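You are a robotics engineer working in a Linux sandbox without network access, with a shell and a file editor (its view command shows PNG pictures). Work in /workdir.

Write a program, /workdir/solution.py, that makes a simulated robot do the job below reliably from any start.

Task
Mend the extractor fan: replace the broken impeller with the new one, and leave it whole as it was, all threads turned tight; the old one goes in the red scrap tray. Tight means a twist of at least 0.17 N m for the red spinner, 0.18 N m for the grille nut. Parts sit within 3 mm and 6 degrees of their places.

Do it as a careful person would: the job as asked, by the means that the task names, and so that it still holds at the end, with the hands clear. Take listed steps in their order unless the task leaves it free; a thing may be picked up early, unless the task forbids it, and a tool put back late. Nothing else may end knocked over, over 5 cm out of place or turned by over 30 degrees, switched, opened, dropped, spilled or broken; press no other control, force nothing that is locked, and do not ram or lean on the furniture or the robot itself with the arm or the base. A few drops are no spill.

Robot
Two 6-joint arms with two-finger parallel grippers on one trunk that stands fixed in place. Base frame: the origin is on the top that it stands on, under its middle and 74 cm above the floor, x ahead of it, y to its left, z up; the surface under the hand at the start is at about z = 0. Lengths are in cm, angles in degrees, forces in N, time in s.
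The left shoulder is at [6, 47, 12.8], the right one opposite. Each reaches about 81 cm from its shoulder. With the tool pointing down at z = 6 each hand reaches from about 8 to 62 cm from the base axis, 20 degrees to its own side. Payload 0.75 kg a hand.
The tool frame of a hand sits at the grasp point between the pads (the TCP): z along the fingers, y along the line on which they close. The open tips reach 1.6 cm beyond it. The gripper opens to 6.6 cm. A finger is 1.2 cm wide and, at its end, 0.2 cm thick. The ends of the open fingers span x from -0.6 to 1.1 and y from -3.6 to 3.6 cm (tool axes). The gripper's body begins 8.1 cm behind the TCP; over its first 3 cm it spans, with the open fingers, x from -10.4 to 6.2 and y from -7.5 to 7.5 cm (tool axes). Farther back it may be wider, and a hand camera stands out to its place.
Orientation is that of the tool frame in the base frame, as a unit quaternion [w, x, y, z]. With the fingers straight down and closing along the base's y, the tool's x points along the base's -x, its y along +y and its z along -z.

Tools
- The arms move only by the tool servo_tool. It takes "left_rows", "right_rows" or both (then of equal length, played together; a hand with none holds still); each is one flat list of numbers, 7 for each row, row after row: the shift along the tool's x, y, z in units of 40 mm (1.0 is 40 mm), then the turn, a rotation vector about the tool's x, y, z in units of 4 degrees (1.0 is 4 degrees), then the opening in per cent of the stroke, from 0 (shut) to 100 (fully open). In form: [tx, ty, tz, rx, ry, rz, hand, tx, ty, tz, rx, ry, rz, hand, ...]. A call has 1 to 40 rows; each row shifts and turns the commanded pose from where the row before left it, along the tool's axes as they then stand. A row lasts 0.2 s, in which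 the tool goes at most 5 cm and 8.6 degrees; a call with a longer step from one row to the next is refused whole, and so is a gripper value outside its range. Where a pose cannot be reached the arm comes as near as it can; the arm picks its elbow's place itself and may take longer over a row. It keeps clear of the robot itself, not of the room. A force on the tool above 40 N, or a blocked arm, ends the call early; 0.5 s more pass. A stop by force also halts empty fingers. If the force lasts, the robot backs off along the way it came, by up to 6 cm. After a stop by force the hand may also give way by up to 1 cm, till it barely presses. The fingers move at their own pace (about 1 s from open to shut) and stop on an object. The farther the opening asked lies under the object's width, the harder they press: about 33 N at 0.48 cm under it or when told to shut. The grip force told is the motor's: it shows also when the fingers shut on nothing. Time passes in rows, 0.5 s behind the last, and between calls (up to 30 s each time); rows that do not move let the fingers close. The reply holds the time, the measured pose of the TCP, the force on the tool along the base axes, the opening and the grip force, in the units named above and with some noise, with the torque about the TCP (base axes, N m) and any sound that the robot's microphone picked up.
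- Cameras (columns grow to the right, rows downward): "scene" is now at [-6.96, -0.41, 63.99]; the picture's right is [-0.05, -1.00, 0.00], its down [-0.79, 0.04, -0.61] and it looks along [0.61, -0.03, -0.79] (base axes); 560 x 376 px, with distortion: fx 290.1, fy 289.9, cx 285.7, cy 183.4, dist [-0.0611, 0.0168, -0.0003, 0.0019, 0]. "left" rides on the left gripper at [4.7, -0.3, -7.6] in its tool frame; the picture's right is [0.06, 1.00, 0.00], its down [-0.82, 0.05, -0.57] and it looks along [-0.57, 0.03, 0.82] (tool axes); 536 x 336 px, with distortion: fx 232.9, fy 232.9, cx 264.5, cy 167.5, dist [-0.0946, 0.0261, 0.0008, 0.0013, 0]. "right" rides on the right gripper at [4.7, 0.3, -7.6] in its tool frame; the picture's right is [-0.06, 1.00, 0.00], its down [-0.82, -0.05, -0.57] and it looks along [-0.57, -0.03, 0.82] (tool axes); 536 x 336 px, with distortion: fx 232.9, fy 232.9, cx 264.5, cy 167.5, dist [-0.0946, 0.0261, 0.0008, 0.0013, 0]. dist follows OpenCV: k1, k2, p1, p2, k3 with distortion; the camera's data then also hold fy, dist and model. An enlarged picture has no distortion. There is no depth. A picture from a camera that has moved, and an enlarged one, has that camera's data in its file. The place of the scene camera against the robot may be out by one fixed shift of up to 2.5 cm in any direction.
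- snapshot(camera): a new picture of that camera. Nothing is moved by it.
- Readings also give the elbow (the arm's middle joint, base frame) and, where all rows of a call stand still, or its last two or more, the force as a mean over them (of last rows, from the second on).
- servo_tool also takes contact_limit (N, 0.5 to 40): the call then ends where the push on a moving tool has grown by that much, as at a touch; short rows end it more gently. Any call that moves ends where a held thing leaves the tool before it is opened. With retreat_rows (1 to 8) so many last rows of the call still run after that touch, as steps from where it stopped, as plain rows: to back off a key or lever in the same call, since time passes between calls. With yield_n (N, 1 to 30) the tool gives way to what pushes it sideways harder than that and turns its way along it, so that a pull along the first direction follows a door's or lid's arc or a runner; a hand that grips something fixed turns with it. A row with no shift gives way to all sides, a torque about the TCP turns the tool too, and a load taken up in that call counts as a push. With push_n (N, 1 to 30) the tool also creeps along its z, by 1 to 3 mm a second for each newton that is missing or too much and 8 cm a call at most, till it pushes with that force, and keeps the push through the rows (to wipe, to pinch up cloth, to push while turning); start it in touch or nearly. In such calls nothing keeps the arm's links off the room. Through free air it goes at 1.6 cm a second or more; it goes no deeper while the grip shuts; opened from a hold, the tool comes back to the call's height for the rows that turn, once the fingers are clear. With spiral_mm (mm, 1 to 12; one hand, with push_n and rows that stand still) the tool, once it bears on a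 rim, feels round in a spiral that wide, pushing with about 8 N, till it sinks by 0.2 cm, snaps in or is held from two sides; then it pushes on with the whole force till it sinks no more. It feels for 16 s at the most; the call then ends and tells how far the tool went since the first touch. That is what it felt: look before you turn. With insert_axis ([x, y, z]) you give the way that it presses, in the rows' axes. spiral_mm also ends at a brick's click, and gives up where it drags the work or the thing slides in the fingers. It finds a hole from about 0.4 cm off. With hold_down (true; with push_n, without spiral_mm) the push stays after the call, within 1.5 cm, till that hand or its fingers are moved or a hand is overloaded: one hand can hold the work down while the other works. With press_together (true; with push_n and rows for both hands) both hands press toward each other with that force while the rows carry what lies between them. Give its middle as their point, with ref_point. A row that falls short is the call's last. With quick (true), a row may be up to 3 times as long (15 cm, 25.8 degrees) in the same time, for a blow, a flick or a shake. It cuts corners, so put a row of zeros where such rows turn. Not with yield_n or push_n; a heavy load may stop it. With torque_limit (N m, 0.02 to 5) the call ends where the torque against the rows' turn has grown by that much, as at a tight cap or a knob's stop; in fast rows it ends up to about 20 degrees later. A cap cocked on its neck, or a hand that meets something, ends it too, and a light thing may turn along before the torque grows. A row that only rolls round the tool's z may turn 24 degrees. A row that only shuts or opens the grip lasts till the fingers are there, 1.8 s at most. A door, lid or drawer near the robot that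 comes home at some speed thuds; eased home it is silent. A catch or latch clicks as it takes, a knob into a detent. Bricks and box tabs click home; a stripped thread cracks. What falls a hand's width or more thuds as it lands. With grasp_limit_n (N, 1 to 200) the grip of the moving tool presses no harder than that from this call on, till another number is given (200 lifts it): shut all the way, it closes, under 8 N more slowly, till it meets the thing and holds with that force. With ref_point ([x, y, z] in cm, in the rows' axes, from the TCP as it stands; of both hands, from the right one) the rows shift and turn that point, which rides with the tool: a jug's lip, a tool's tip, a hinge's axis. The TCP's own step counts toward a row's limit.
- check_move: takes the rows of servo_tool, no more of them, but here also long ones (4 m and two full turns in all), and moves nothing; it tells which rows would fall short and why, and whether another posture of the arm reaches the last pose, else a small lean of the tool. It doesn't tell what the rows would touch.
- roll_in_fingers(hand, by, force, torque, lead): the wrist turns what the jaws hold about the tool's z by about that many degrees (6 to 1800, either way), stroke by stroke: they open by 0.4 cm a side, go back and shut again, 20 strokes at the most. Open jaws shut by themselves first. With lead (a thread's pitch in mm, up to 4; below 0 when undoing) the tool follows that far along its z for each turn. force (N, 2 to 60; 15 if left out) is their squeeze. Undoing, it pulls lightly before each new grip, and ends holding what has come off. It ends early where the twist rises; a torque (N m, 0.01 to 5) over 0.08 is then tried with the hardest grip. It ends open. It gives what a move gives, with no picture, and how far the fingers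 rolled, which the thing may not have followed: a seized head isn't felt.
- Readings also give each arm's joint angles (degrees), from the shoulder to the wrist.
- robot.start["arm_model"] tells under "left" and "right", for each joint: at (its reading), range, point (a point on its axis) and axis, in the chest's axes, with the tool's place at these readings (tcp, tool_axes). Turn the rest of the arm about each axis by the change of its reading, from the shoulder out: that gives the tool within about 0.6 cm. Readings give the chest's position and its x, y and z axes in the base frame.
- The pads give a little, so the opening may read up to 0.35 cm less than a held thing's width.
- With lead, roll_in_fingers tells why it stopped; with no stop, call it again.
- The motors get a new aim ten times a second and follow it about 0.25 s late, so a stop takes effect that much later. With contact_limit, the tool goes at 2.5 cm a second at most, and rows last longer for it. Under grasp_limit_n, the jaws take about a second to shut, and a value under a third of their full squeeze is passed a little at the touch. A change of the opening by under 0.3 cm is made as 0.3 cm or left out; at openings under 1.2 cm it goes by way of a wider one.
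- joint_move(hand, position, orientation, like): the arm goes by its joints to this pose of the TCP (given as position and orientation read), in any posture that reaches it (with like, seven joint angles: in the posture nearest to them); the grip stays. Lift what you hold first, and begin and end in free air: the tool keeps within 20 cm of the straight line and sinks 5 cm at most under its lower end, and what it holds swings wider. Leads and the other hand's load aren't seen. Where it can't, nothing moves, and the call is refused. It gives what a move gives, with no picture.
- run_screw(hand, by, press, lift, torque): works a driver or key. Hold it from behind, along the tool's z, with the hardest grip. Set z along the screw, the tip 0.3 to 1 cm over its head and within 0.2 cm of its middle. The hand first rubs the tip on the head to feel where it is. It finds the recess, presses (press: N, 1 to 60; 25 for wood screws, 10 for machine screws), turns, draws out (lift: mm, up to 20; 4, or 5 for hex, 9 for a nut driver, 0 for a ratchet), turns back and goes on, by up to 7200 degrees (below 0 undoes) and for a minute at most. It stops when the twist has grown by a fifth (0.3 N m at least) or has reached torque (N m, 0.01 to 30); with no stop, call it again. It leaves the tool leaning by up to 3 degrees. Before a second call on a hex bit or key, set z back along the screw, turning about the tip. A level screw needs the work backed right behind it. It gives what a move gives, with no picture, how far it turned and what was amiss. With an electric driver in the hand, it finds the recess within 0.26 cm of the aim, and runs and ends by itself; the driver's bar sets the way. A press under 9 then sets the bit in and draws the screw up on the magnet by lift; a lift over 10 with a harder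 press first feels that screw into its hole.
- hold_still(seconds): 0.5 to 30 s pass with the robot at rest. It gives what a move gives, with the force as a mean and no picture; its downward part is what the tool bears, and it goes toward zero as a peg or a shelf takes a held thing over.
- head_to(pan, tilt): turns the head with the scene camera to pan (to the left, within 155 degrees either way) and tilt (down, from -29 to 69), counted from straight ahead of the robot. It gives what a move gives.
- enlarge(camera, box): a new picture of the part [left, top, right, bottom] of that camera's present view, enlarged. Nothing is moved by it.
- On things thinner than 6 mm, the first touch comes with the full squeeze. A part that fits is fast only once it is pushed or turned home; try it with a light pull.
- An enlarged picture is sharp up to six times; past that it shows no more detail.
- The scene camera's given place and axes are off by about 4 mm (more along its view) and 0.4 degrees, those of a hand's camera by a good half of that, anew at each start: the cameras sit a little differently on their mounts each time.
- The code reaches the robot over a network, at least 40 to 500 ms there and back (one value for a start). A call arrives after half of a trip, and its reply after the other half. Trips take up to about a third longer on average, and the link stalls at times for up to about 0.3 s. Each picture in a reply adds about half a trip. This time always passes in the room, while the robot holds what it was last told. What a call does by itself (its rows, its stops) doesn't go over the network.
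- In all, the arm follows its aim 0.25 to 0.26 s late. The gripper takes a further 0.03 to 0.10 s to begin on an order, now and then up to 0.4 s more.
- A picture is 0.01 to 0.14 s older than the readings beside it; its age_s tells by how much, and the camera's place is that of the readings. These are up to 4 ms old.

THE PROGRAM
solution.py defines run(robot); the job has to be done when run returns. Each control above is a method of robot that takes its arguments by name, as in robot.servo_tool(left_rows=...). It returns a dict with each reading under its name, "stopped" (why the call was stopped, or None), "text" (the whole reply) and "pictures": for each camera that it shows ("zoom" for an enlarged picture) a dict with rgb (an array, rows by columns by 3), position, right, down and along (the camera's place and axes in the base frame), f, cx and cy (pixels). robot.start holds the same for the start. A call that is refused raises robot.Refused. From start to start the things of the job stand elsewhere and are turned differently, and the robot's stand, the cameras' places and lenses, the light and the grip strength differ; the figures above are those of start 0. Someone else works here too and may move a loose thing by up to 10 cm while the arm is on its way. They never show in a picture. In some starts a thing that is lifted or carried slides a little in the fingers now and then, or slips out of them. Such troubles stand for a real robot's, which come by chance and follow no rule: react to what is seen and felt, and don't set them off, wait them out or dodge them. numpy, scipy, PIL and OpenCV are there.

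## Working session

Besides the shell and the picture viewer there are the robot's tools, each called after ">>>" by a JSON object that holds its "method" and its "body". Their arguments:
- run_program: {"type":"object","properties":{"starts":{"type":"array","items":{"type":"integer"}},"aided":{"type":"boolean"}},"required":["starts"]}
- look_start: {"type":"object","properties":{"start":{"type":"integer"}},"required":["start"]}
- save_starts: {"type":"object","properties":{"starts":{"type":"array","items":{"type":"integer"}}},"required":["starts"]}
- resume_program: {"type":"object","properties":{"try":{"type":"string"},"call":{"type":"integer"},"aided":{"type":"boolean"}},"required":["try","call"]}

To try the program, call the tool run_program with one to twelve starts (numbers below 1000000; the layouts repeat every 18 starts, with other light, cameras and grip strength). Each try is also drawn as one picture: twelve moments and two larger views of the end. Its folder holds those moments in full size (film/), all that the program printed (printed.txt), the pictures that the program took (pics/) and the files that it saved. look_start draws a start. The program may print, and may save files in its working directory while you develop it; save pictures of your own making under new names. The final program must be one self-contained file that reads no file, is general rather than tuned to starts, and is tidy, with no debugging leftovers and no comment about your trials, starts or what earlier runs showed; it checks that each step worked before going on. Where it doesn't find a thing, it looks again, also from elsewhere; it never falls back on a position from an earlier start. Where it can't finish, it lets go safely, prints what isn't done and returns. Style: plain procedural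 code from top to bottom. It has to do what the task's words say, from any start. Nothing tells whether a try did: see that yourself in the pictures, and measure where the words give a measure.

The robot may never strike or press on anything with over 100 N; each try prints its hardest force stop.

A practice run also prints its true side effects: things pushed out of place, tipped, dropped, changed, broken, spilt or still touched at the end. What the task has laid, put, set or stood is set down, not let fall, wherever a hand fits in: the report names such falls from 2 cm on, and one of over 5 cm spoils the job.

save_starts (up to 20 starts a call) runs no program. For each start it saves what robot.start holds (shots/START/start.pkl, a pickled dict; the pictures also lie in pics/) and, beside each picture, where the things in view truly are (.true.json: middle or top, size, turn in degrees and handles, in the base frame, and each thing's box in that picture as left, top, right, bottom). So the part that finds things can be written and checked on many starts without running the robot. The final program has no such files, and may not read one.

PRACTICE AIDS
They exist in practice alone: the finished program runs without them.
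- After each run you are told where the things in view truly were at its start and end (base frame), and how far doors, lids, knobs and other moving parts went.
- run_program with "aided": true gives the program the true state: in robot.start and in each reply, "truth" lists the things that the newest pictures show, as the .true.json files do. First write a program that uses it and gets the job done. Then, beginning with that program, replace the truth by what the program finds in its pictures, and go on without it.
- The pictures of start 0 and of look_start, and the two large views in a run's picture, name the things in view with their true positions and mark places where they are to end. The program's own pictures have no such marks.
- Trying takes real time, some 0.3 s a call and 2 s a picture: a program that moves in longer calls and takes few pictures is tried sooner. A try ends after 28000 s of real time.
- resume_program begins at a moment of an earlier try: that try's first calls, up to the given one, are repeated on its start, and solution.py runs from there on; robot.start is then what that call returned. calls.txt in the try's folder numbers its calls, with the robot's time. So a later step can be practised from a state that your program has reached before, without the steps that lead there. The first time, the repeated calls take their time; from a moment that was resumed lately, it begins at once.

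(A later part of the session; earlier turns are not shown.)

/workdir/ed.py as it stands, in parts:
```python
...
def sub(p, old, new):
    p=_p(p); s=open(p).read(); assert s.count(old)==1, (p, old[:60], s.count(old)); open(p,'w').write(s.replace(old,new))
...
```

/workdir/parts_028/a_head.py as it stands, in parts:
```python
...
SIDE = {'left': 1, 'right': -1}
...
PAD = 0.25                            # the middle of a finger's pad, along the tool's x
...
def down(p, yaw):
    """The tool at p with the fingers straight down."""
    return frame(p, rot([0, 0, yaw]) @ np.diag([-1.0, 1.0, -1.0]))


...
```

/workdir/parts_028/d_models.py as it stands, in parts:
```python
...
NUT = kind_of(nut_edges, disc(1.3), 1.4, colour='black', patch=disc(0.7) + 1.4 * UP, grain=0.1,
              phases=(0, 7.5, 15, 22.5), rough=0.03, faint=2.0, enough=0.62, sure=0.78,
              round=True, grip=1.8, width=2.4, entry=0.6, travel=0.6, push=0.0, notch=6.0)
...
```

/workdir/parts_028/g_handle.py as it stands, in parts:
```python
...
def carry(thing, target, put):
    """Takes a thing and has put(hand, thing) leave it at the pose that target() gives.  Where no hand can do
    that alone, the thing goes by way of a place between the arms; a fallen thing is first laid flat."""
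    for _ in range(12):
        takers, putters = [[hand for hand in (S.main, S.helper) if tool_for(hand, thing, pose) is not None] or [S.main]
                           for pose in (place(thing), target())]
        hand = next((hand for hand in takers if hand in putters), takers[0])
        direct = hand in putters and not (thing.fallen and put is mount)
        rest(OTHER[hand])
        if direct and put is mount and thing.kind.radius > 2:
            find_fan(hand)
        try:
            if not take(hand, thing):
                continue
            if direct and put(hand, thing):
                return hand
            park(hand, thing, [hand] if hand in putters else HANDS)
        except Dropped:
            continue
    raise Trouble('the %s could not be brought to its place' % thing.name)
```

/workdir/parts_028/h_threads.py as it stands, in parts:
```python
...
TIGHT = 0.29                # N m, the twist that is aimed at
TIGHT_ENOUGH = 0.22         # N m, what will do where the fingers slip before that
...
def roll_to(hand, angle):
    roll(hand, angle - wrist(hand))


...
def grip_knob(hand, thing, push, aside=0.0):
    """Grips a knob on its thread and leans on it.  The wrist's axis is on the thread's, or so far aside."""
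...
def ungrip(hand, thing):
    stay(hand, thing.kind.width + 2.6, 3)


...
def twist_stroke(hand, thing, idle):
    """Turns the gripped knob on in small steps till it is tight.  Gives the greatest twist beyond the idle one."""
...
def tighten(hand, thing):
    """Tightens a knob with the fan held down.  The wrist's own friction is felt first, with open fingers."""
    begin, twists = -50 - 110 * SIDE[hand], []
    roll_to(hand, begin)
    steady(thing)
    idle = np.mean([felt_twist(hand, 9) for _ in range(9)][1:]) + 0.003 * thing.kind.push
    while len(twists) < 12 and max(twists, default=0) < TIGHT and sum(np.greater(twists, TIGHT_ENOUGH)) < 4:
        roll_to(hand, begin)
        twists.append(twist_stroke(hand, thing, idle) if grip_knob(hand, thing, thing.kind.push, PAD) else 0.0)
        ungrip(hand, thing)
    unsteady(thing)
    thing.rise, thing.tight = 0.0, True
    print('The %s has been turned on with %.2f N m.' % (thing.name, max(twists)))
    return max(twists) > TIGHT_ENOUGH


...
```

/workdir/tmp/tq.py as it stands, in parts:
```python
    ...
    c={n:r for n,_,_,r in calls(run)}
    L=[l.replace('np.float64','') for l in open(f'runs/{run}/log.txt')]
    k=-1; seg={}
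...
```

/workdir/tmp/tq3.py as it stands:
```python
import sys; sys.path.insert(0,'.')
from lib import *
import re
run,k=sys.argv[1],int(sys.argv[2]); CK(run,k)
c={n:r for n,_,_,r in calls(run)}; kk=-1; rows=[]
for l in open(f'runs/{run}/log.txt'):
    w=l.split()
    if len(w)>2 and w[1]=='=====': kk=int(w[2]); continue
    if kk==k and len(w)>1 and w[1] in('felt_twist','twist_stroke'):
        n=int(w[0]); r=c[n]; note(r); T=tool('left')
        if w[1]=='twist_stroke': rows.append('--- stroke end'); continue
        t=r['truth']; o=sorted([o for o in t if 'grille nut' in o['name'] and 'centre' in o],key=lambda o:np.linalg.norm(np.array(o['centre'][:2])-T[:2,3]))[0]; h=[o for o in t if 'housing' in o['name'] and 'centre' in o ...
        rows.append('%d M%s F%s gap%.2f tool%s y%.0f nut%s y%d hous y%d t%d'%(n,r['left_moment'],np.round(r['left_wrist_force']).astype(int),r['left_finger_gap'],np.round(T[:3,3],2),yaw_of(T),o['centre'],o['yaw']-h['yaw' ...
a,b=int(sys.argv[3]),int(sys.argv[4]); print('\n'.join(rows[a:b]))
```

View /workdir/tmp/hidden.png

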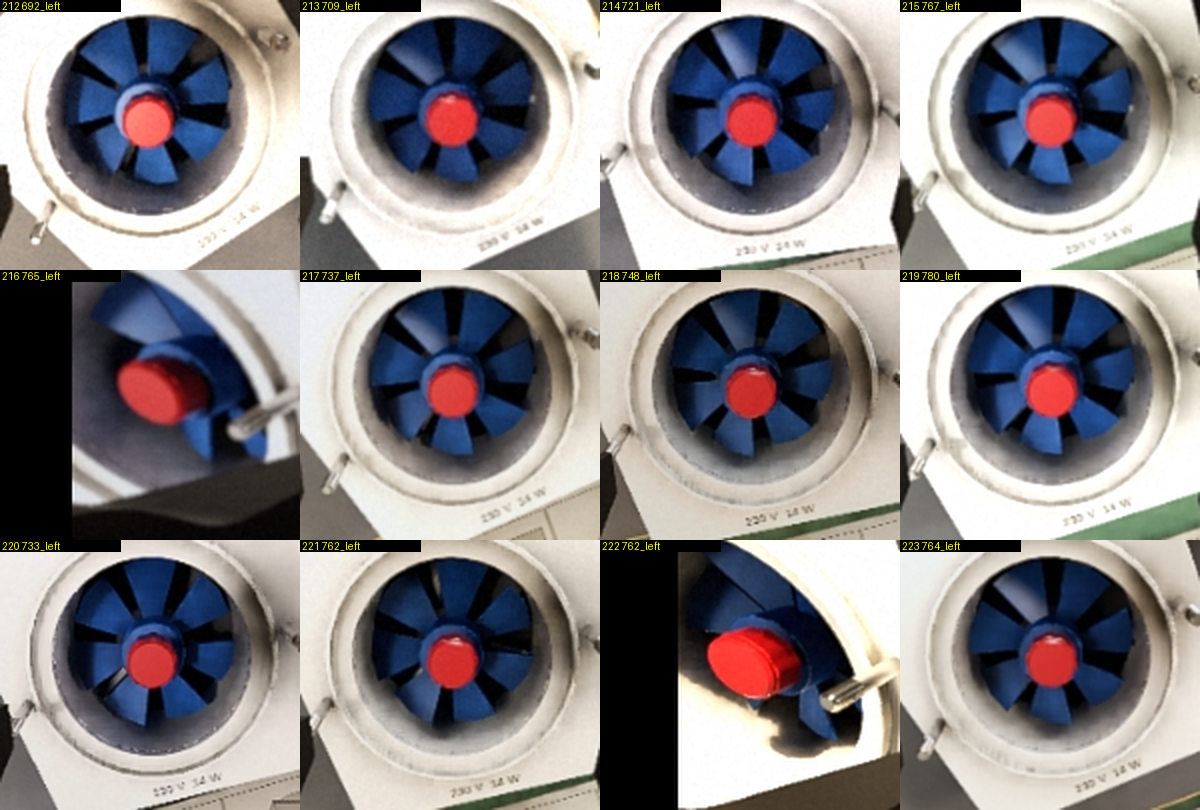

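```bash
cd /workdir; cat tmp/tq2.py; OMP_NUM_THREADS=1 python3 tmp/tq3.py 027_start173 11 0 80 | cut -c1-150; grep -n "notch" parts/*.py
```

```text
import pickle,numpy as np,cv2
out=[o for o in pickle.load(open('tmp/tq.pkl','rb')) if o[1]!=7]
out.sort(key=lambda o:o[3]-o[2])
ims=[]
for o in out[:8]+out[20:24]+out[-4:]:
    im=np.full((250,330,3),255,np.uint8); d=o[3]-o[2]
    def P(a,t): return int(20+(a+70)),int(220-t*450)
    for t in np.arange(0,.45,.1): cv2.line(im,P(-70,t),P(230,t),(200,200,200))
    for a in range(-50,201,50): cv2.line(im,P(a,0),P(a,.42),(200,200,200) if a else (0,0,0))
    cv2.line(im,P(0,0),P(200,.37),(0,180,0))
    for a,t in zip(o[4],o[5]): cv2.circle(im,P(a+d,t),2,(200,0,0),-1)
    cv2.putText(im,'%s/%d d=%d'%(o[0],o[1],d),(5,14),0,.5,(0,0,0)); ims.append(im)
cv2.imwrite('tmp/a.png',np.vstack([np.hstack(ims[i:i+4]) for i in range(0,16,4)]))
print([int(o[3]-o[2]) for o in out])
A=np.concatenate([o[4]+o[3]-o[2] for o in out]); T=np.concatenate([o[5] for o in out])
print([(a,round(float(np.median(T[(A>=a-10)&(A<a+10)])),3)) for a in range(-80,201,20)])
1295 M[0.01, 0.03, 0.1] F[-1  2  1] gap3.77 tool[29.35 17.45 11.46] y98 nut[29.2, 17.3, 10.3] y137 hous y-88 t0
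1296 M[-0.11, -0.02, 0.08] F[-2  2  0] gap3.77 tool[29.33 17.5  11.46] y89 nut[29.2, 17.3, 10.3] y137 hous y-88 t0
1297 M[-0.1, -0.02, 0.09] F[-2  1 -1] gap3.77 tool[29.3  17.47 11.48] y81 nut[29.2, 17.3, 10.3] y137 hous y-88 t0
1298 M[0.09, -0.03, 0.05] F[ 0 -2 -1] gap3.77 tool[29.23 17.48 11.48] y71 nut[29.2, 17.3, 10.3] y137 hous y-88 t0
1299 M[-0.06, -0.05, 0.06] F[-2  2  0] gap3.77 tool[29.32 17.49 11.49] y62 nut[29.2, 17.3, 10.3] y137 hous y-88 t0
1300 M[-0.09, -0.04, 0.09] F[-2  2 -2] gap3.77 tool[29.29 17.53 11.5 ] y53 nut[29.2, 17.3, 10.3] y137 hous y-88 t0
1301 M[0.07, 0.02, 0.03] F[0 0 0] gap3.77 tool[29.35 17.49 11.52] y44 nut[29.2, 17.3, 10.3] y137 hous y-88 t0
1302 M[-0.05, -0.04, 0.11] F[-1  1 -1] gap3.77 tool[29.33 17.5  11.51] y35 nut[29.2, 17.3, 10.3] y137 hous y-88 t0
1303 M[-0.1, -0.02, -0.05] F[-1  1  0] gap3.77 tool[29.32 17.49 11.53] y26 nut[29.2, 17.3, 10.3] y137 hous y-88 t0
1310 M[-0.17, 0.17, 0.1] F[0 0 0] gap2.44 tool[29.16 17.92 11.42] y101 nut[29.2, 17.3, 10.3] y131 hous y-88 t0
1311 M[-0.12, 0.03, 0.08] F[1 1 0] gap2.44 tool[29.2  17.95 11.39] y94 nut[29.2, 17.3, 10.3] y125 hous y-88 t0
1312 M[0.02, -0.19, 0.14] F[ 2 -2  0] gap2.44 tool[29.22 17.97 11.39] y88 nut[29.2, 17.4, 10.3] y119 hous y-88 t0
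1313 M[-0.09, -0.09, 0.1] F[ 0  1 -1] gap2.44 tool[29.24 17.97 11.39] y82 nut[29.2, 17.4, 10.3] y113 hous y-88 t0
1314 M[0.04, -0.01, 0.12] F[0 1 0] gap2.44 tool[29.25 17.96 11.39] y76 nut[29.2, 17.4, 10.3] y107 hous y-88 t0
1315 M[-0.1, -0.19, 0.06] F[ 0  0 -1] gap2.41 tool[29.28 17.96 11.4 ] y70 nut[29.2, 17.4, 10.3] y101 hous y-88 t0
1316 M[-0.33, -0.18, 0.15] F[0 1 0] gap2.41 tool[29.25 17.95 11.4 ] y65 nut[29.1, 17.4, 10.3] y95 hous y-88 t0
1317 M[-0.09, -0.17, 0.08] F[1 0 1] gap2.41 tool[29.23 17.94 11.4 ] y59 nut[29.1, 17.4, 10.3] y88 hous y-87 t0
1318 M[-0.26, -0.22, 0.15] F[-1  1  0] gap2.41 tool[29.22 17.92 11.41] y52 nut[29.0, 17.4, 10.3] y82 hous y-87 t0
1319 M[-0.31, -0.22, 0.14] F[-1 -1 -2] gap2.41 tool[29.2  17.87 11.4 ] y46 nut[29.0, 17.4, 10.3] y76 hous y-87 t0
1320 M[0.01, -0.08, 0.1] F[1 1 0] gap2.41 tool[29.16 17.84 11.39] y40 nut[29.0, 17.4, 10.3] y69 hous y-87 t0
1321 M[-0.11, -0.16, 0.09] F[ 1 -2  0] gap2.41 tool[29.16 17.82 11.4 ] y34 nut[28.9, 17.4, 10.3] y63 hous y-87 t0
1322 M[-0.22, 0.08, 0.15] F[ 0 -1  0] gap2.41 tool[29.17 17.82 11.4 ] y29 nut[28.9, 17.4, 10.3] y58 hous y-87 t0
1323 M[-0.24, -0.1, 0.17] F[-2  2  0] gap2.41 tool[29.18 17.79 11.4 ] y22 nut[28.9, 17.4, 10.3] y51 hous y-87 t0
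1324 M[-0.28, -0.12, 0.13] F[-1  1  0] gap2.41 tool[29.19 17.78 11.39] y16 nut[28.9, 17.4, 10.3] y45 hous y-87 t0
1325 M[-0.22, 0.06, 0.14] F[ 2 -3  0] gap2.41 tool[29.18 17.76 11.4 ] y11 nut[28.9, 17.4, 10.3] y39 hous y-87 t0
1326 M[-0.3, -0.16, 0.19] F[ 0 -2 -1] gap2.41 tool[29.17 17.74 11.4 ] y4 nut[28.9, 17.4, 10.3] y33 hous y-87 t0
--- stroke end
1335 M[-0.1, -0.1, 0.15] F[ 0  0 -1] gap2.32 tool[28.88 18.   11.49] y101 nut[28.9, 17.4, 10.3] y28 hous y-87 t0
1336 M[-0.01, 0.28, 0.15] F[ 1 -2  0] gap2.32 tool[28.89 18.01 11.48] y95 nut[28.9, 17.4, 10.3] y23 hous y-87 t0
1337 M[-0.22, 0.17, 0.14] F[ 0  0 -1] gap2.32 tool[28.92 18.02 11.49] y89 nut[28.9, 17.5, 10.3] y18 hous y-87 t0
1338 M[-0.02, 0.2, 0.2] F[2 0 0] gap2.29 tool[28.96 18.03 11.49] y83 nut[28.9, 17.5, 10.3] y12 hous y-87 t0
1339 M[0.03, -0.02, 0.31] F[0 1 0] gap2.29 tool[28.98 18.03 11.49] y77 nut[28.9, 17.5, 10.3] y6 hous y-87 t0
1340 M[-0.21, 0.11, 0.24] F[0 0 0] gap2.29 tool[28.98 18.03 11.47] y71 nut[28.9, 17.5, 10.3] y0 hous y-87 t0
1341 M[0.15, 0.11, 0.36] F[ 1  0 -1] gap2.29 tool[29.02 18.04 11.48] y65 nut[28.9, 17.5, 10.3] y-5 hous y-87 t0
1342 M[0.07, 0.0, 0.39] F[-1  2  0] gap2.29 tool[29.04 18.02 11.5 ] y59 nut[28.9, 17.5, 10.3] y-11 hous y-87 t0
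1343 M[-0.19, -0.01, 0.28] F[0 1 0] gap2.29 tool[29.09 18.03 11.5 ] y53 nut[28.9, 17.5, 10.3] y-17 hous y-87 t0
1344 M[-0.06, 0.06, 0.25] F[0 0 0] gap2.29 tool[29.11 18.02 11.49] y47 nut[29.0, 17.5, 10.3] y-23 hous y-87 t0
1345 M[-0.14, -0.01, 0.24] F[1 0 0] gap2.29 tool[29.12 18.   11.48] y42 nut[28.9, 17.5, 10.3] y-29 hous y-87 t0
1346 M[-0.13, -0.13, 0.26] F[ 2 -1 -1] gap2.32 tool[29.12 17.98 11.49] y36 nut[28.9, 17.5, 10.3] y-35 hous y-87 t0
1347 M[-0.34, 0.03, 0.28] F[0 1 0] gap2.32 tool[29.13 17.96 11.5 ] y30 nut[28.9, 17.5, 10.3] y-41 hous y-87 t0
1348 M[-0.17, 0.09, 0.3] F[ 1 -1 -1] gap2.32 tool[29.14 17.96 11.49] y23 nut[28.9, 17.6, 10.3] y-47 hous y-87 t0
1349 M[-0.22, -0.09, 0.33] F[ 2 -2  0] gap2.32 tool[29.14 17.94 11.5 ] y18 nut[28.9, 17.6, 10.3] y-52 hous y-87 t0
1350 M[-0.44, -0.05, 0.32] F[0 0 0] gap2.32 tool[29.16 17.93 11.49] y12 nut[29.0, 17.6, 10.3] y-56 hous y-88 t0
1351 M[-0.24, 0.06, 0.3] F[ 2 -2  1] gap2.32 tool[29.16 17.92 11.5 ] y6 nut[29.0, 17.6, 10.3] y-62 hous y-88 t0
--- stroke end
1360 M[-0.11, -0.08, 0.07] F[0 1 1] gap2.35 tool[28.91 18.15 11.45] y101 nut[28.9, 17.6, 10.3] y-63 hous y-87 t0
1361 M[-0.06, 0.01, 0.29] F[1 0 0] gap2.29 tool[29.   18.19 11.44] y95 nut[29.0, 17.7, 10.3] y-64 hous y-88 t0
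1362 M[-0.08, 0.23, 0.33] F[0 2 0] gap2.32 tool[29.06 18.23 11.43] y90 nut[29.1, 17.7, 10.3] y-69 hous y-88 t0
1363 M[-0.09, -0.08, 0.34] F[-1  2  1] gap2.32 tool[29.11 18.23 11.43] y84 nut[29.1, 17.7, 10.3] y-73 hous y-89 t0
1364 M[-0.2, -0.19, 0.34] F[0 2 0] gap2.32 tool[29.22 18.25 11.43] y78 nut[29.2, 17.7, 10.3] y-78 hous y-89 t0
1365 M[-0.18, -0.07, 0.35] F[2 0 0] gap2.32 tool[29.37 18.27 11.43] y72 nut[29.3, 17.8, 10.3] y-83 hous y-90 t0
1366 M[-0.1, -0.02, 0.38] F[2 1 0] gap2.35 tool[29.39 18.25 11.42] y66 nut[29.3, 17.8, 10.3] y-87 hous y-90 t0
--- stroke end
parts/d_models.py:134:    To screw it: how far it rises on its thread (travel), the push on it, and the step of its tightening (notch).
parts/d_models.py:156:              round=True, grip=1.8, width=2.4, entry=0.6, travel=0.6, push=0.0, notch=6.0)
parts/d_models.py:159:                  round=True, grip=1.9, width=2.2, entry=0.85, travel=0.3, push=12.0, notch=3.0)
parts/h_threads.py:179:    while most < TIGHT and len(felt) * thing.kind.notch < 100 and gap(hand) > thing.kind.width - 0.2:
parts/h_threads.py:180:        felt.append(felt_twist(hand, thing.kind.notch) - idle)
```

```bash
cd /workdir; for r in 020 021 022 023 025 026 027; do grep -H -i -E "lose|slipped" runs/${r}_start*/log.txt 2>/dev/null | cut -c1-170; done | head -60; cat dev/go.py | head -70
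```

```text
def run(robot): dev_run(robot)
```

```bash
cd /workdir; cat parts/f_map.py
```

```text
# ---------------------------------------------------------------- where there is room

CELL, CORNER = 0.25, np.array([-20.0, -60.0])           # the height map's grid
BOARD_TOP, TRAY_FLOOR = 0.7, 1.1
RAILS = box(9, 6.5, -6.2, 15.2)                         # where two rails lie on the board
CLEAR = 13.5                                            # what travels stays above this height
BODY = [np.mgrid[x0:x1:9j, -y:y:11j, z:z:1j].reshape(3, -1).T           # a hand's rail, motor and camera
        for x0, x1, y, z in ((-3, 3, 7.5, -8), (-10.4, -3, 2.3, -8), (3, 6.2, 2.3, -6.8))]


def place(thing):
    return raised(fan() @ thing.seat, thing.rise) if thing.seated else thing.pose


def cells(points):
    return np.clip(np.round((points[..., :2] - CORNER) / CELL).astype(np.int32), 0, [359, 479])


def besides(thing):
    return [other for other in S.parts + [S.tray] if other is not thing]


def height_map(things, reserved=False):
    """How high the furniture, the fan and these things stand; with reserved, also where they are to be put."""
    here, housing = np.eye(4), fan()
    blocks = [(S.board, BOARD.outline, BOARD_TOP), (S.board, RAILS, 1.5),
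              (S.board, box(60, 30, 14, 52), 9), (S.board, box(60, 30, 14, -52), 9),            # beyond its ends
              (here, box(12, 120, -15), 1),                                                     # the table's edge
              (here, disc(5.2), 3), (here, disc(3), 70),                                        # the head's pole
              (housing, box(15, 15), 9.6 if S.grille.seated else 7.7)]
    blocks += [(S.board, box(20, 72, 25 + behind), 3 + 2 * behind) for behind in range(13)]     # the leaning leaflet
    blocks += [(here, disc(10.5, *S.arm[hand].points[1][:2]), 25) for hand in HANDS]
    blocks += [(housing, disc(1.3 if S.grille.seated else 0.4, 0, y), 11) for y in (6.4, -6.4)]
    for thing in things:
        pose = thing.spot if reserved and thing.seated else None if thing.seated or thing.held else thing.pose
        blocks += [] if pose is None else [(pose, thing.kind.outline, pose[2, 3] + thing.kind.grip)]
    heights = np.zeros((360, 480), np.float32)
    for T, outline, height in sorted(blocks, key=lambda block: block[2]):
        cv2.fillConvexPoly(heights, cells(apply(T, outline))[:, ::-1].copy(), float(height))
    if not S.filter.seated:
        cv2.fillConvexPoly(heights, cells(apply(fan(), disc(4.65)))[:, ::-1].copy(), 3.0)
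    return heights


def ground(thing, point):
    """The height at which a thing would rest at this point."""
    in_tray = thing is not S.tray and np.abs(apply(inv(S.tray.pose), point)[:2]).max() < 6
    return TRAY_FLOOR if in_tray else height_map([])[tuple(cells(point))]


def grounded(thing, pose):
    """Whether a thing lies flat on what is under it.  A knob's tilt hardly shows, and hardly matters."""
    return tilt_of(pose) < (30 if thing.kind.travel else 7) and abs(pose[2, 3] - ground(thing, pose[:3, 3])) < 2


def aligned(thing, pose, like):
    """A round thing's pose may be taken at any heading: that of like."""
    return pose @ level(0, 0, 0, yaw_of(inv(pose) @ like) if thing.kind.round else 0)


def body_points(opening):
    """The underside of a hand, in its tool frame."""
    fingers = [[x, side * (opening / 2 + 0.2 + 0.47 * up), TIP - up]
               for side in (1, -1) for up in np.arange(0.5, 8, 0.7) for x in (-0.2 - 0.18 * up, 0.7 + 0.18 * up)]
    return np.vstack([fingers] + BODY)


def opening_for(thing):
    return thing.kind.width + 1.4


def easy_yaw(hand, pose):
    return heading(outward(hand, pose[:3, 3])) + 30 * SIDE[hand]


def grasp_of(thing, lean=0):
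    """The thing's pose in the tool frame; the tool may lean about the line on which the finger tips close."""
    pivot = np.array([PAD, 0, TIP - 0.3])
    return inv(down(thing.kind.grip * UP, 0) @ frame(pivot, rot([0, lean, 0])) @ frame(-pivot))


def tool_for(hand, thing, pose, grasp=None, least=-0.3):
    """The tool's pose for the thing at pose, turned so that the hand has the most room; None if there is none."""
    heights = cv2.dilate(height_map(besides(thing)), np.ones((5, 5), np.uint8))
    body = body_points(opening_for(thing))
    easy = easy_yaw(hand, pose)
    best, rating = None, -np.inf
    for turn in range(-165, 166, 15) if thing.kind.round else [0]:
        T = aligned(thing, pose, level(0, 0, 0, easy + turn)) @ inv(grasp_of(thing) if grasp is None else grasp)
        points = apply(T, body)
        room = (points[:, 2] - heights[tuple(cells(points).T)]).min()
        value = min(room, 1.0) - abs(wrap(yaw_of(T) - easy)) / 400
        if room > least and value > rating and all(posture(hand, raised(T, dz)) is not None for dz in (-1, 3.5)):
            best, rating = T, value
    return best


def spots(thing, hands, margin, reserved=True):
    """Level, free places where these hands can set the thing down and take it up again; the best first."""
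    heights = height_map(besides(thing), reserved)
    whole, core = [cv2.fillConvexPoly(np.zeros((81, 81), np.uint8), np.int32(outline[:, :2] / CELL + 40.5), 1)
                   for outline in (thing.kind.outline, thing.kind.outline * min(1, 0.3 + 1.5 / thing.kind.radius))]
    top = cv2.dilate(heights, whole)
    even = np.uint8((top == cv2.erode(heights, core)) & (top < BOARD_TOP + 0.1))
    room = CELL * cv2.distanceTransform(even, cv2.DIST_L2, 5)
    xy = CORNER + CELL * np.moveaxis(np.indices(heights.shape), 0, -1)
    from_fan = np.linalg.norm(xy - fan()[:2, 3], axis=2)
    cost = from_fan + 6 * np.maximum(0, 17 - from_fan) - 6 * np.minimum(room, 3)
    cost += 25 * (heights > 0) * (thing.kind.colour == 'black')             # black hardly shows on the board
    for hand in hands:
        distance = np.linalg.norm(xy - S.arm[hand].points[1][:2], axis=2)
        cost[(distance < 17) | (distance > 56.5) | ((xy[..., 0] < 13) & (xy[..., 1] * SIDE[hand] < 0))] = np.inf
    cost[(room < margin) | (np.linalg.norm(xy, axis=2) < 15)] = np.inf
    for _ in range(60):
        cell = np.unravel_index(np.argmin(cost), cost.shape)
        if np.isinf(cost[cell]):
            break
        poses = [level(*xy[cell], heights[cell], yaw) for yaw in (0, -90 * SIDE[S.main])]
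        handy = [pose for pose in poses if all(tool_for(hand, thing, pose, least=0) is not None for hand in hands)]
        yield from handy[:1]
        cost[np.linalg.norm(xy - xy[cell], axis=2) < 1.5] = np.inf


def free_spots(thing, hands):
    for margin, reserved in ((0.9, True), (0.9, False), (0.4, False)):
        yield from spots(thing, hands, margin, reserved)
    raise Trouble('there is no room for the %s' % thing.name)


def free_spot(thing, hands):
    return next(free_spots(thing, hands))


def within_reach(hand, T):
    """T, leaned about the TCP as far as the arm needs it."""
    axis = np.cross(outward(hand, T[:3, 3]), UP)
    leaned = (frame(T[:3, 3], rot(lean * axis) @ T[:3, :3]) for lean in range(0, 60, 2))
    return next((L for L in leaned if stretch(hand, L) < REACH - 0.3), T)


def aloft(hand, T):
    """T at the height at which the hand, and what it holds, clears all things."""
    held = S.arm[hand].held
    return within_reach(hand, raised(T, max(0, CLEAR + (held.kind.grip if held else TIP) - T[2, 3])))


def travel(hand, goal, opening=None):
    move(hand, aloft(hand, tool(hand)), aloft(hand, goal), within_reach(hand, goal), opening=opening)


def rest(hand):
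    goal = down((22, 32 * SIDE[hand], 22), 0)
    if np.abs(miss(goal, tool(hand))).max() > 3:
        travel(hand, goal)
```

```bash
cd /workdir; ls runs/026_start150; cat dev/harness.py | head -120; cat stats.py | head -40
```

```text
calls.pkl
calls.txt
ck_00.pkl
ck_01.pkl
ck_02.pkl
ck_03.pkl
ck_04.pkl
ck_05.pkl
ck_06.pkl
ck_07.pkl
ck_08.pkl
ck_09.pkl
ck_10.pkl
ck_11.pkl
ck_12.pkl
film
film.png
log.txt
mycalls.txt
pics
printed.txt
solution.py
views


# ================= dev harness
import pickle, os, zlib, time as _time, traceback, sys as _sys
np.set_printoptions(suppress=True, linewidth=250, precision=2)
LOG = open('log.txt', 'w')
def log(*a): print(getattr(S.robot, 'n', 0), *a, file=LOG, flush=True)
class Rec:
    def __init__(s, robot): s.r = robot; s.start = robot.start; s.Refused = robot.Refused; s.n = 0; s.log = open('calls.pkl', 'wb'); s.txt = open('mycalls.txt', 'w'); s.truth = robot.start.get('truth')
    def __getattr__(s, name):
        def f(**k):
            r = getattr(s.r, name)(**k); s.n += 1
            if r.get('truth'): s.truth = r['truth']
            if s.n == 1900: raise RuntimeError('too many calls')
            pickle.dump((s.n, name, k, {a: b for a, b in r.items() if a != 'pictures'}), s.log); s.log.flush()
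            extra = [l for l in r['text'].split('\n') if l and not l.startswith(('left_', 'right_', 'chest', 'head', 'clock', 'left joints', 'right joints', 'taken'))]
            h = 'left' if 'left_rows' in k else 'right'
            print(s.n, name, r.get('clock'), {a: (len(b) // 7 if 'rows' in a else b) for a, b in k.items()}, r.get(h + '_position', ''), r.get(h + '_wrist_force', ''), r.get(h + '_moment', ''), r.get(h + '_finger_gap', ''), r['stopped'] or '', extra or '', _sys._getframe(2).f_code.co_name, file=s.txt, flush=True)
            if name == 'servo_tool' and (r['stopped'] or extra): log('  !!', r['stopped'], extra)
            return r
        return f
def checkpoint(name):
    d = {k: v for k, v in vars(S).items() if k != 'robot'}
    kinds = [(t, t.kind) for t in S.parts + [S.tray]]
    for t, _ in kinds: t.kind = None
    pickle.dump(d, open('ck_%s.pkl' % name, 'wb'))
    for t, k in kinds: t.kind = k
    log('CK', name, S.now['clock'], round(_time.time() - T0))
def restore(path):
    d = pickle.load(open(path, 'rb')); vars(S).update(d)
    for t in S.parts + [S.tray]:
        vars(t).setdefault('fallen', False); vars(t).setdefault('unseen', False)
        t.kind = {'grille nut': NUT, 'grille': GRILLE, 'filter': FILTER, 'spinner': SPINNER, 'broken impeller': OLD_IMPELLER, 'new impeller': NEW_IMPELLER, 'scrap tray': TRAY}[t.name]
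T0 = _time.time()
_mv = make_view
def make_view(camera, picture):
    v = _mv(camera, picture)
    v.n = S.robot.n
    os.makedirs('views', exist_ok=True)
    d = {k: a for k, a in vars(v).items() if k not in ('images',)}
    d['x'] = S.x.copy(); d['truth'] = S.robot.truth
    if camera != 'scene':
        d['mount'] = S.arm[camera].mount; d['grasp'] = S.arm[camera].held and S.arm[camera].held.grasp
    open('views/%04d_%s.pkz' % (v.n, camera), 'wb').write(zlib.compress(pickle.dumps(d), 1))
    return v
TN = {'grille nut': 'grille nut', 'grille': 'fan grille', 'filter': 'dust filter', 'spinner': 'spinner', 'broken impeller': 'broken imp', 'new impeller': 'new imp', 'scrap tray': 'scrap'}
def truth(name, near=None):
    c = [o for o in S.robot.truth or [] if TN.get(name, name) in o['name'] and 'centre' in o]
    if near is not None: c.sort(key=lambda o: np.linalg.norm(np.array(o['centre'][:2]) - near[:2]))
    return c[0] if c else None
def tt(name, near=None):
    o = truth(name, near)
    return 'T[%s %s z%s y%s t%s]' % (name[:4], o['centre'][:2], o['foot_top_z'][0], o['yaw'], o['tilt']) if o else ''
def r2(a): return np.round(a, 2).tolist()
def P6(T): return r2(np.r_[T[:3, 3], yaw_of(T), tilt_of(T)])
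def watch(name, after):
    f = globals()[name]
    def g(*a, **k):
        r = f(*a, **k)
        try: log(name, after(r, *a, **k))
        except Exception as e: log(name, 'LOGFAIL', repr(e))
        return r
    g.__name__ = name; globals()[name] = g
fanlog = lambda r, v, *a, **k: (v.camera, v.n, r and (r2([r.share, r.seen]), r2(miss(r.pose, S.lastfan)), r2(P6(r.pose)[:2] + P6(r.pose)[3:4])), tt('housing'))
for _n in ('seek_fan', 'track_fan'):
    watch(_n, fanlog)
    def _w(f):
        def g(*a): S.lastfan = fan(); return f(*a)
        return g
    globals()[_n] = _w(globals()[_n])
watch('absorb_fingers', lambda r, h, v: r2(S.x[SLOT[h]]))
watch('surveyed', lambda r, *a, **k: P6(r))
watch('spy_fallen', lambda r, v, t: (v.n, t.name, r, P6(t.pose), tt(t.name, t.pose[:3, 3])))
watch('see_filter', lambda r, h: r is not None and (r2(untwist(inv(S.filter.seat) @ r)), tt('filter')))
watch('spy', lambda r, v, t, reach, *a, **k: (v.n, t.name, reach, r, P6(t.pose), tt(t.name, t.pose[:3, 3])))
watch('check_hold', lambda r, h: (r, r2(untwist(down((0, 0, 0), 0) @ S.arm[h].held.grasp)), gap(h), tt(S.arm[h].held.name, tool(h)[:3, 3]), P6(tool(h) @ S.arm[h].held.grasp)))
watch('settle', lambda r, h, g, *a: (r, r2(miss(g, tool(h)))))
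watch('hover', lambda r, h, g: r2(miss(g, tool(h))))
watch('sink', lambda r, h, g: (r2([0, r]), P6(tool(h)), r2(miss(g, tool(h))[:2]), S.now[h + '_wrist_force']))
watch('nudge', lambda r, h, t: (tt('filter'), tt('housing')))
watch('by_studs', lambda r, v, f: r is not f)
watch('shut', lambda r, h, t: (r, gap(h)))
watch('press', lambda r, h, f: (r, P6(tool(h)), S.now[h + '_wrist_force']))
watch('see_knob', lambda r, h, t: (r[1] and r2(r[1]), r2(t.rise), r[1] and r2(r[0] - tool(h)[:3, 3]), tt(t.name, place(t)[:3, 3])))
watch('see_stud', lambda r, h, t: r is not None and r2((inv(fan() @ t.seat) @ r)[:3, 3]))
watch('felt_twist', lambda r, h, by: (r, r2(wrist(h)), r2(S.arm[h].command[5] - S.arm[h].q[5])))
watch('twist_stroke', lambda r, h, t, idle: (r2([r, idle]), gap(h), tt(t.name, place(t)[:3, 3])))
watch('free_spot', lambda r, t, h: (t.name, P6(r)))
watch('ground', lambda r, t, p: '') if 0 else 0
for _n in ('comes_off', 'reach_round', 'take', 'mount', 'set_down', 'run_down', 'tighten', 'unscrew'):
    watch(_n, lambda r, h, t, *a: (h, t.name, r, tt(t.name, tool(h)[:3, 3])))
_lg = let_go
def let_go():
    log('LETGO', traceback.format_exc()[-900:].replace('\n', '|')); look('scene'); _lg()
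_lose = lose
def lose(hand):
    t = S.arm[hand].held; log('DROPPED', t.name, P6(tool(hand)), gap(hand), tt(t.name, tool(hand)[:3, 3])); look('scene'); look(hand); _lose(hand)
def dev_run(robot, ck=None, n=0, stop=99):
    robot = Rec(robot)
    try:
        if ck:
            S.robot = robot; robot.n = n; restore(ck); note(robot.start)
        else:
            S.robot = robot; setup_arms(robot.start); persist(get_ready); S.todo = [(s.__name__, t) for s, t in steps()]; S.k = 0; checkpoint('00')
        while S.k < min(stop, len(S.todo)):
            name, thing = S.todo[S.k]; log('=====', S.k, name, thing.name)
            persist(globals()[name], thing); S.k += 1; checkpoint('%02d' % S.k)
        if S.k == len(S.todo):
            log('=====', 12, 'finish'); persist(finish)
            look('scene'); print('FINISHED', S.now['clock'], 'real', round(_time.time() - T0))
    except Exception:
        log(traceback.format_exc()); print(traceback.format_exc()[-300:]); look('scene'); look('left'); look('right')
# stats.py runprefix : failure counts and accuracy by step
import sys,re,glob,collections
import numpy as np
C=collections.defaultdict(list)
for d in sorted(glob.glob(f'runs/{sys.argv[1]}_start*')):
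    s=d.split('start')[1]; k=-1; seen=set()
    for l in open(d+'/log.txt'):
        l=l.replace('np.','').replace('float64',''); w=l.split()
        if len(w)<2: continue
        if '=====' in l: k=int(w[2]); continue
        f=w[1]; bad=None
        if f=='spy' and 'False' in l: bad='spy%s'%re.findall(r"', ([\d.]+),",l)[0]
        elif f in('check_hold','reach_round','take','mount','set_down','run_down','tighten','unscrew','comes_off','shut') and 'False' in l: bad=f
        elif f in('see_knob','seek_fan','track_fan') and 'None' in l: bad=f+('S' if 'scene' in l else '')
        elif f in ('DROPPED','LETGO'): bad=f
        elif f=='sink' and k>=6 and 0: pass
        if bad: C[(k,bad)].append((s,int(w[0])))
for (k,b),v in sorted(C.items()):
    by=collections.defaultdict(list)
    for s,n in v: by[s].append(n)
    print(k,b,' '.join(f'{s}:{n[0]}'+(f'x{len(n)}' if len(n)>1 else '') for s,n in by.items()))
```

```bash
cd /workdir; for r in 020 021 022 023 025 026 027; do for f in runs/${r}_start*/log.txt; do grep -H -A40 "DROPPED" $f 2>/dev/null | grep -E "DROPPED|spy|take" | head -5 | sed 's/np.float64//g; s/runs.//; s/.log.txt//' | cut -c1-200; done; done | grep -v "^027" | head -70
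```

```text
022_start2:264 DROPPED grille [21.91, 13.75, 17.74, 2.09, 0.16] 0.0 T[gril [25.9, 12.9] z1.4 y81.0 t40]
022_start2-268 spy (268, 'grille', 2.5, False, [21.99, 13.74, 0.7, 2.14, 0.0], 'T[gril [25.9, 12.9] z1.4 y81.0 t40]')
022_start2-268 spy (268, 'grille', 14, False, [21.99, 13.74, 0.7, 2.14, 0.0], 'T[gril [25.9, 12.9] z1.4 y81.0 t40]')
022_start2-270 spy (270, 'grille', 2.5, False, [21.99, 13.74, 0.7, 2.14, 0.0], 'T[gril [25.9, 12.9] z1.4 y81.0 t40]')
022_start2-270 spy (270, 'grille', 14, False, [21.99, 13.74, 0.7, 2.14, 0.0], 'T[gril [25.9, 12.9] z1.4 y81.0 t40]')
023_start121:698 DROPPED grille [2.51, 15.1, 17.04, -0.0, 0.11] 0.0 T[gril [2.9, 14.5] z0.0 y91.0 t0]
023_start121-704 spy (704, 'grille', 2.5, True, [2.24, 14.3, 0.0, 1.17, 0.0], 'T[gril [2.9, 14.5] z0.0 y91.0 t0]')
023_start121-706 spy (706, 'grille', 1.5, True, [2.17, 14.39, 0.01, 1.27, 0.0], 'T[gril [2.9, 14.5] z0.0 y91.0 t0]')
023_start121-717 take ('left', 'grille', True, 'T[gril [2.8, 14.4] z1.4 y91.0 t0]')
023_start121-757 spy (757, 'grille nut', 2.5, True, [5.51, 25.8, -0.0, 9.26, 0.0], 'T[gril [6.4, 25.9] z0.0 y96.0 t0]')
025_start138:1939 DROPPED grille [37.12, 20.52, 16.5, -0.54, 0.34] 0.0 T[gril [36.6, 21.2] z0.7 y90.0 t0]
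025_start138-1947 spy (1947, 'grille', 2.5, True, [37.09, 20.91, 0.7, -0.39, 0.0], 'T[gril [36.6, 21.2] z0.7 y90.0 t0]')
025_start138-1949 spy (1949, 'grille', 1.5, True, [36.94, 20.84, 0.7, -0.53, 0.0], 'T[gril [36.6, 21.2] z0.7 y90.0 t0]')
025_start138-1956 take ('left', 'grille', True, 'T[gril [36.4, 21.4] z5.0 y89.0 t1]')
025_start138-1971 spy (1971, 'grille', 2.5, True, [37.34, 20.5, 0.7, 0.01, 0.0], 'T[gril [36.9, 20.9] z0.7 y90.0 t0]')
025_start146:788 DROPPED filter [34.4, 12.36, 11.59, -84.18, 5.48] 0.0 T[filt [34.0, 12.2] z7.2 y95.0 t4]
025_start146-792 spy (792, 'filter', 2.5, False, [34.33, 12.76, 0.7, -83.93, 0.0], 'T[filt [34.0, 12.2] z7.2 y95.0 t4]')
025_start146-792 spy (792, 'filter', 14, False, [34.33, 12.76, 0.7, -83.93, 0.0], 'T[filt [34.0, 12.2] z7.2 y95.0 t4]')
025_start146-792 spy_fallen (792, 'filter', True, [34.12, 12.51, 7.94, -82.88, 2.11], 'T[filt [34.0, 12.2] z7.2 y95.0 t4]')
025_start146-792 take ('left', 'filter', False, 'T[filt [34.0, 12.2] z7.2 y95.0 t4]')
026_start151:264 DROPPED grille [4.33, 15.27, 6.9, -0.16, 0.3] 0.0 T[gril [3.2, 15.6] z0.0 y89.0 t0]
026_start151-268 spy (268, 'grille', 2.5, True, [4.06, 15.35, 0.0, -0.76, 0.0], 'T[gril [3.2, 15.6] z0.0 y89.0 t0]')
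026_start151-270 spy (270, 'grille', 1.5, True, [4.2, 15.38, -0.11, -0.6, 0.0], 'T[gril [3.2, 15.6] z0.0 y89.0 t0]')
026_start151-278 take ('left', 'grille', True, 'T[gril [3.3, 15.7] z4.8 y89.0 t1]')
026_start151-305 take ('left', 'filter', True, 'T[filt [26.4, 9.7] z8.8 y89.0 t0]')
```

```bash
cd /workdir; cat > tmp/e10.py <<'EOF'
from ed import *
sub('parts/h_threads.py', '''    """Tightens a knob with the fan held down.  The wrist's own friction is felt first, with open fingers."""
    begin, twists = -50 - 110 * SIDE[hand], []
''', '''    """Tightens a knob with the fan held down.  The wrist's own friction is felt first, with open fingers.
    A nut's twist rises so slowly that one high reading proves little, so it takes two firm strokes."""
    begin, twists, needed = -50 - 110 * SIDE[hand], [], 2 if thing.kind is NUT else 1
''')
sub('parts/h_threads.py', '''    while len(twists) < 12 and max(twists, default=0) < TIGHT and sum(np.greater(twists, TIGHT_ENOUGH)) < 4:
        roll_to(hand, begin)
        twists.append(twist_stroke(hand, thing, idle) if grip_knob(hand, thing, thing.kind.push, PAD) else 0.0)
        ungrip(hand, thing)
''', '''    for _ in range(12):
        roll_to(hand, begin)
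        twists.append(twist_stroke(hand, thing, idle) if grip_knob(hand, thing, thing.kind.push, PAD) else 0.0)
        ungrip(hand, thing)
        if sum(np.greater(twists, TIGHT_ENOUGH)) >= (needed if max(twists) >= TIGHT else 4):
            break
''')
sub('parts/h_threads.py', '''    print('The %s has been turned on with %.2f N m.' % (thing.name, max(twists)))
''', '''    print('The %s has been turned on with %s N m.' % (thing.name, ', '.join('%.2f' % felt for felt in twists)))
''')
sub('parts/g_handle.py', '''        except Dropped:
            continue
''', '''        except Dropped as trouble:
            print('Mishap: %s' % trouble)
''')
EOF
cat ed.py; python3 -c "import sys; sys.path.insert(0,'.'); exec(open('tmp/e10.py').read())"; diff -r parts parts_028; grep -n "mislay(" parts/*.py
```

```text
def _p(p): return p if '/' in p else '/workdir/parts/'+p+('' if p.endswith('.py') else '.py')
def sub(p, old, new):
    p=_p(p); s=open(p).read(); assert s.count(old)==1, (p, old[:60], s.count(old)); open(p,'w').write(s.replace(old,new))
def between(p, a, b, new):
    p=_p(p); s=open(p).read(); i=s.index(a); j=s.index(b,i+1) if b else len(s); open(p,'w').write(s[:i]+new+s[j:])
diff -r parts/g_handle.py parts_028/g_handle.py
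372,373c372,373
<         except Dropped as trouble:
<             print('Mishap: %s' % trouble)
---
>         except Dropped:
>             continue
diff -r parts/h_threads.py parts_028/h_threads.py
186,188c186,187
<     """Tightens a knob with the fan held down.  The wrist's own friction is felt first, with open fingers.
<     A nut's twist rises so slowly that one high reading proves little, so it takes two firm strokes."""
<     begin, twists, needed = -50 - 110 * SIDE[hand], [], 2 if thing.kind is NUT else 1
---
>     """Tightens a knob with the fan held down.  The wrist's own friction is felt first, with open fingers."""
>     begin, twists = -50 - 110 * SIDE[hand], []
192c191
<     for _ in range(12):
---
>     while len(twists) < 12 and max(twists, default=0) < TIGHT and sum(np.greater(twists, TIGHT_ENOUGH)) < 4:
196,197d194
<         if sum(np.greater(twists, TIGHT_ENOUGH)) >= (needed if max(twists) >= TIGHT else 4):
<             break
200c197
<     print('The %s has been turned on with %s N m.' % (thing.name, ', '.join('%.2f' % felt for felt in twists)))
---
>     print('The %s has been turned on with %.2f N m.' % (thing.name, max(twists)))
parts/g_handle.py:185:def mislay(thing, pose):
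parts/g_handle.py:193:    mislay(thing, level(*T[:2, 3], min(BOARD_TOP, ground(thing, T[:3, 3])), yaw_of(T)))
parts/g_handle.py:351:    mislay(thing, place(thing))
parts/h_threads.py:99:        mislay(thing, place(thing))
```

```bash
cd /workdir; python3 - <<'EOF'
import sys; sys.path.insert(0,'.')
from ed import *
sub('parts/h_threads.py', '''    print('The %s has been turned on with %s N m.' % (thing.name, ', '.join('%.2f' % felt for felt in twists)))
''', '''    print('Twist on the %s, stroke by stroke: %s N m.' % (thing.name, ', '.join('%.2f' % felt for felt in twists)))
''')
EOF
OMP_NUM_THREADS=1 timeout 300 python3 mock.py 8 11 2>&1 | sed 's/held=0.[0-9]([^)]*)//' | cut -c1-200 | tail -20; python3 mk.py; awk 'length>120' solution.py | wc -l; python3 -m pyflakes solution.py 2>&1 | head; python3 -c "import solution"; diff solution.py tmp/solution_028.py | wc -l; tail -5 solution.py
```

```text
Twist on the spinner, stroke by stroke: 0.29 N m.
Twist on the grille nut, stroke by stroke: 0.30, 0.30 N m.
Twist on the grille nut, stroke by stroke: 0.30, 0.30 N m.
Twist on the spinner, stroke by stroke: 0.29 N m.
Twist on the grille nut, stroke by stroke: 0.30, 0.30 N m.
Twist on the grille nut, stroke by stroke: 0.30, 0.30 N m.
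8 ok calls 768 t 1726 pole=5.3 hands=3.7 j5=48.1 body=3.2 
11 ok calls 769 t 1726 pole=5.6 hands=3.7 j5=44.1 body=3.2 
0
python3.13: No module named pyflakes
24
            persist(*step)
            del undone[0]
        print('The fan is mended.')
    except Trouble as trouble:
        print('Stopped: %s.  Not done: %s.' % (trouble, ', '.join(undone)))
```

```bash
cd /workdir; cp -r parts parts_029; cp solution.py tmp/solution_029.py
```

```text
(no output)
```

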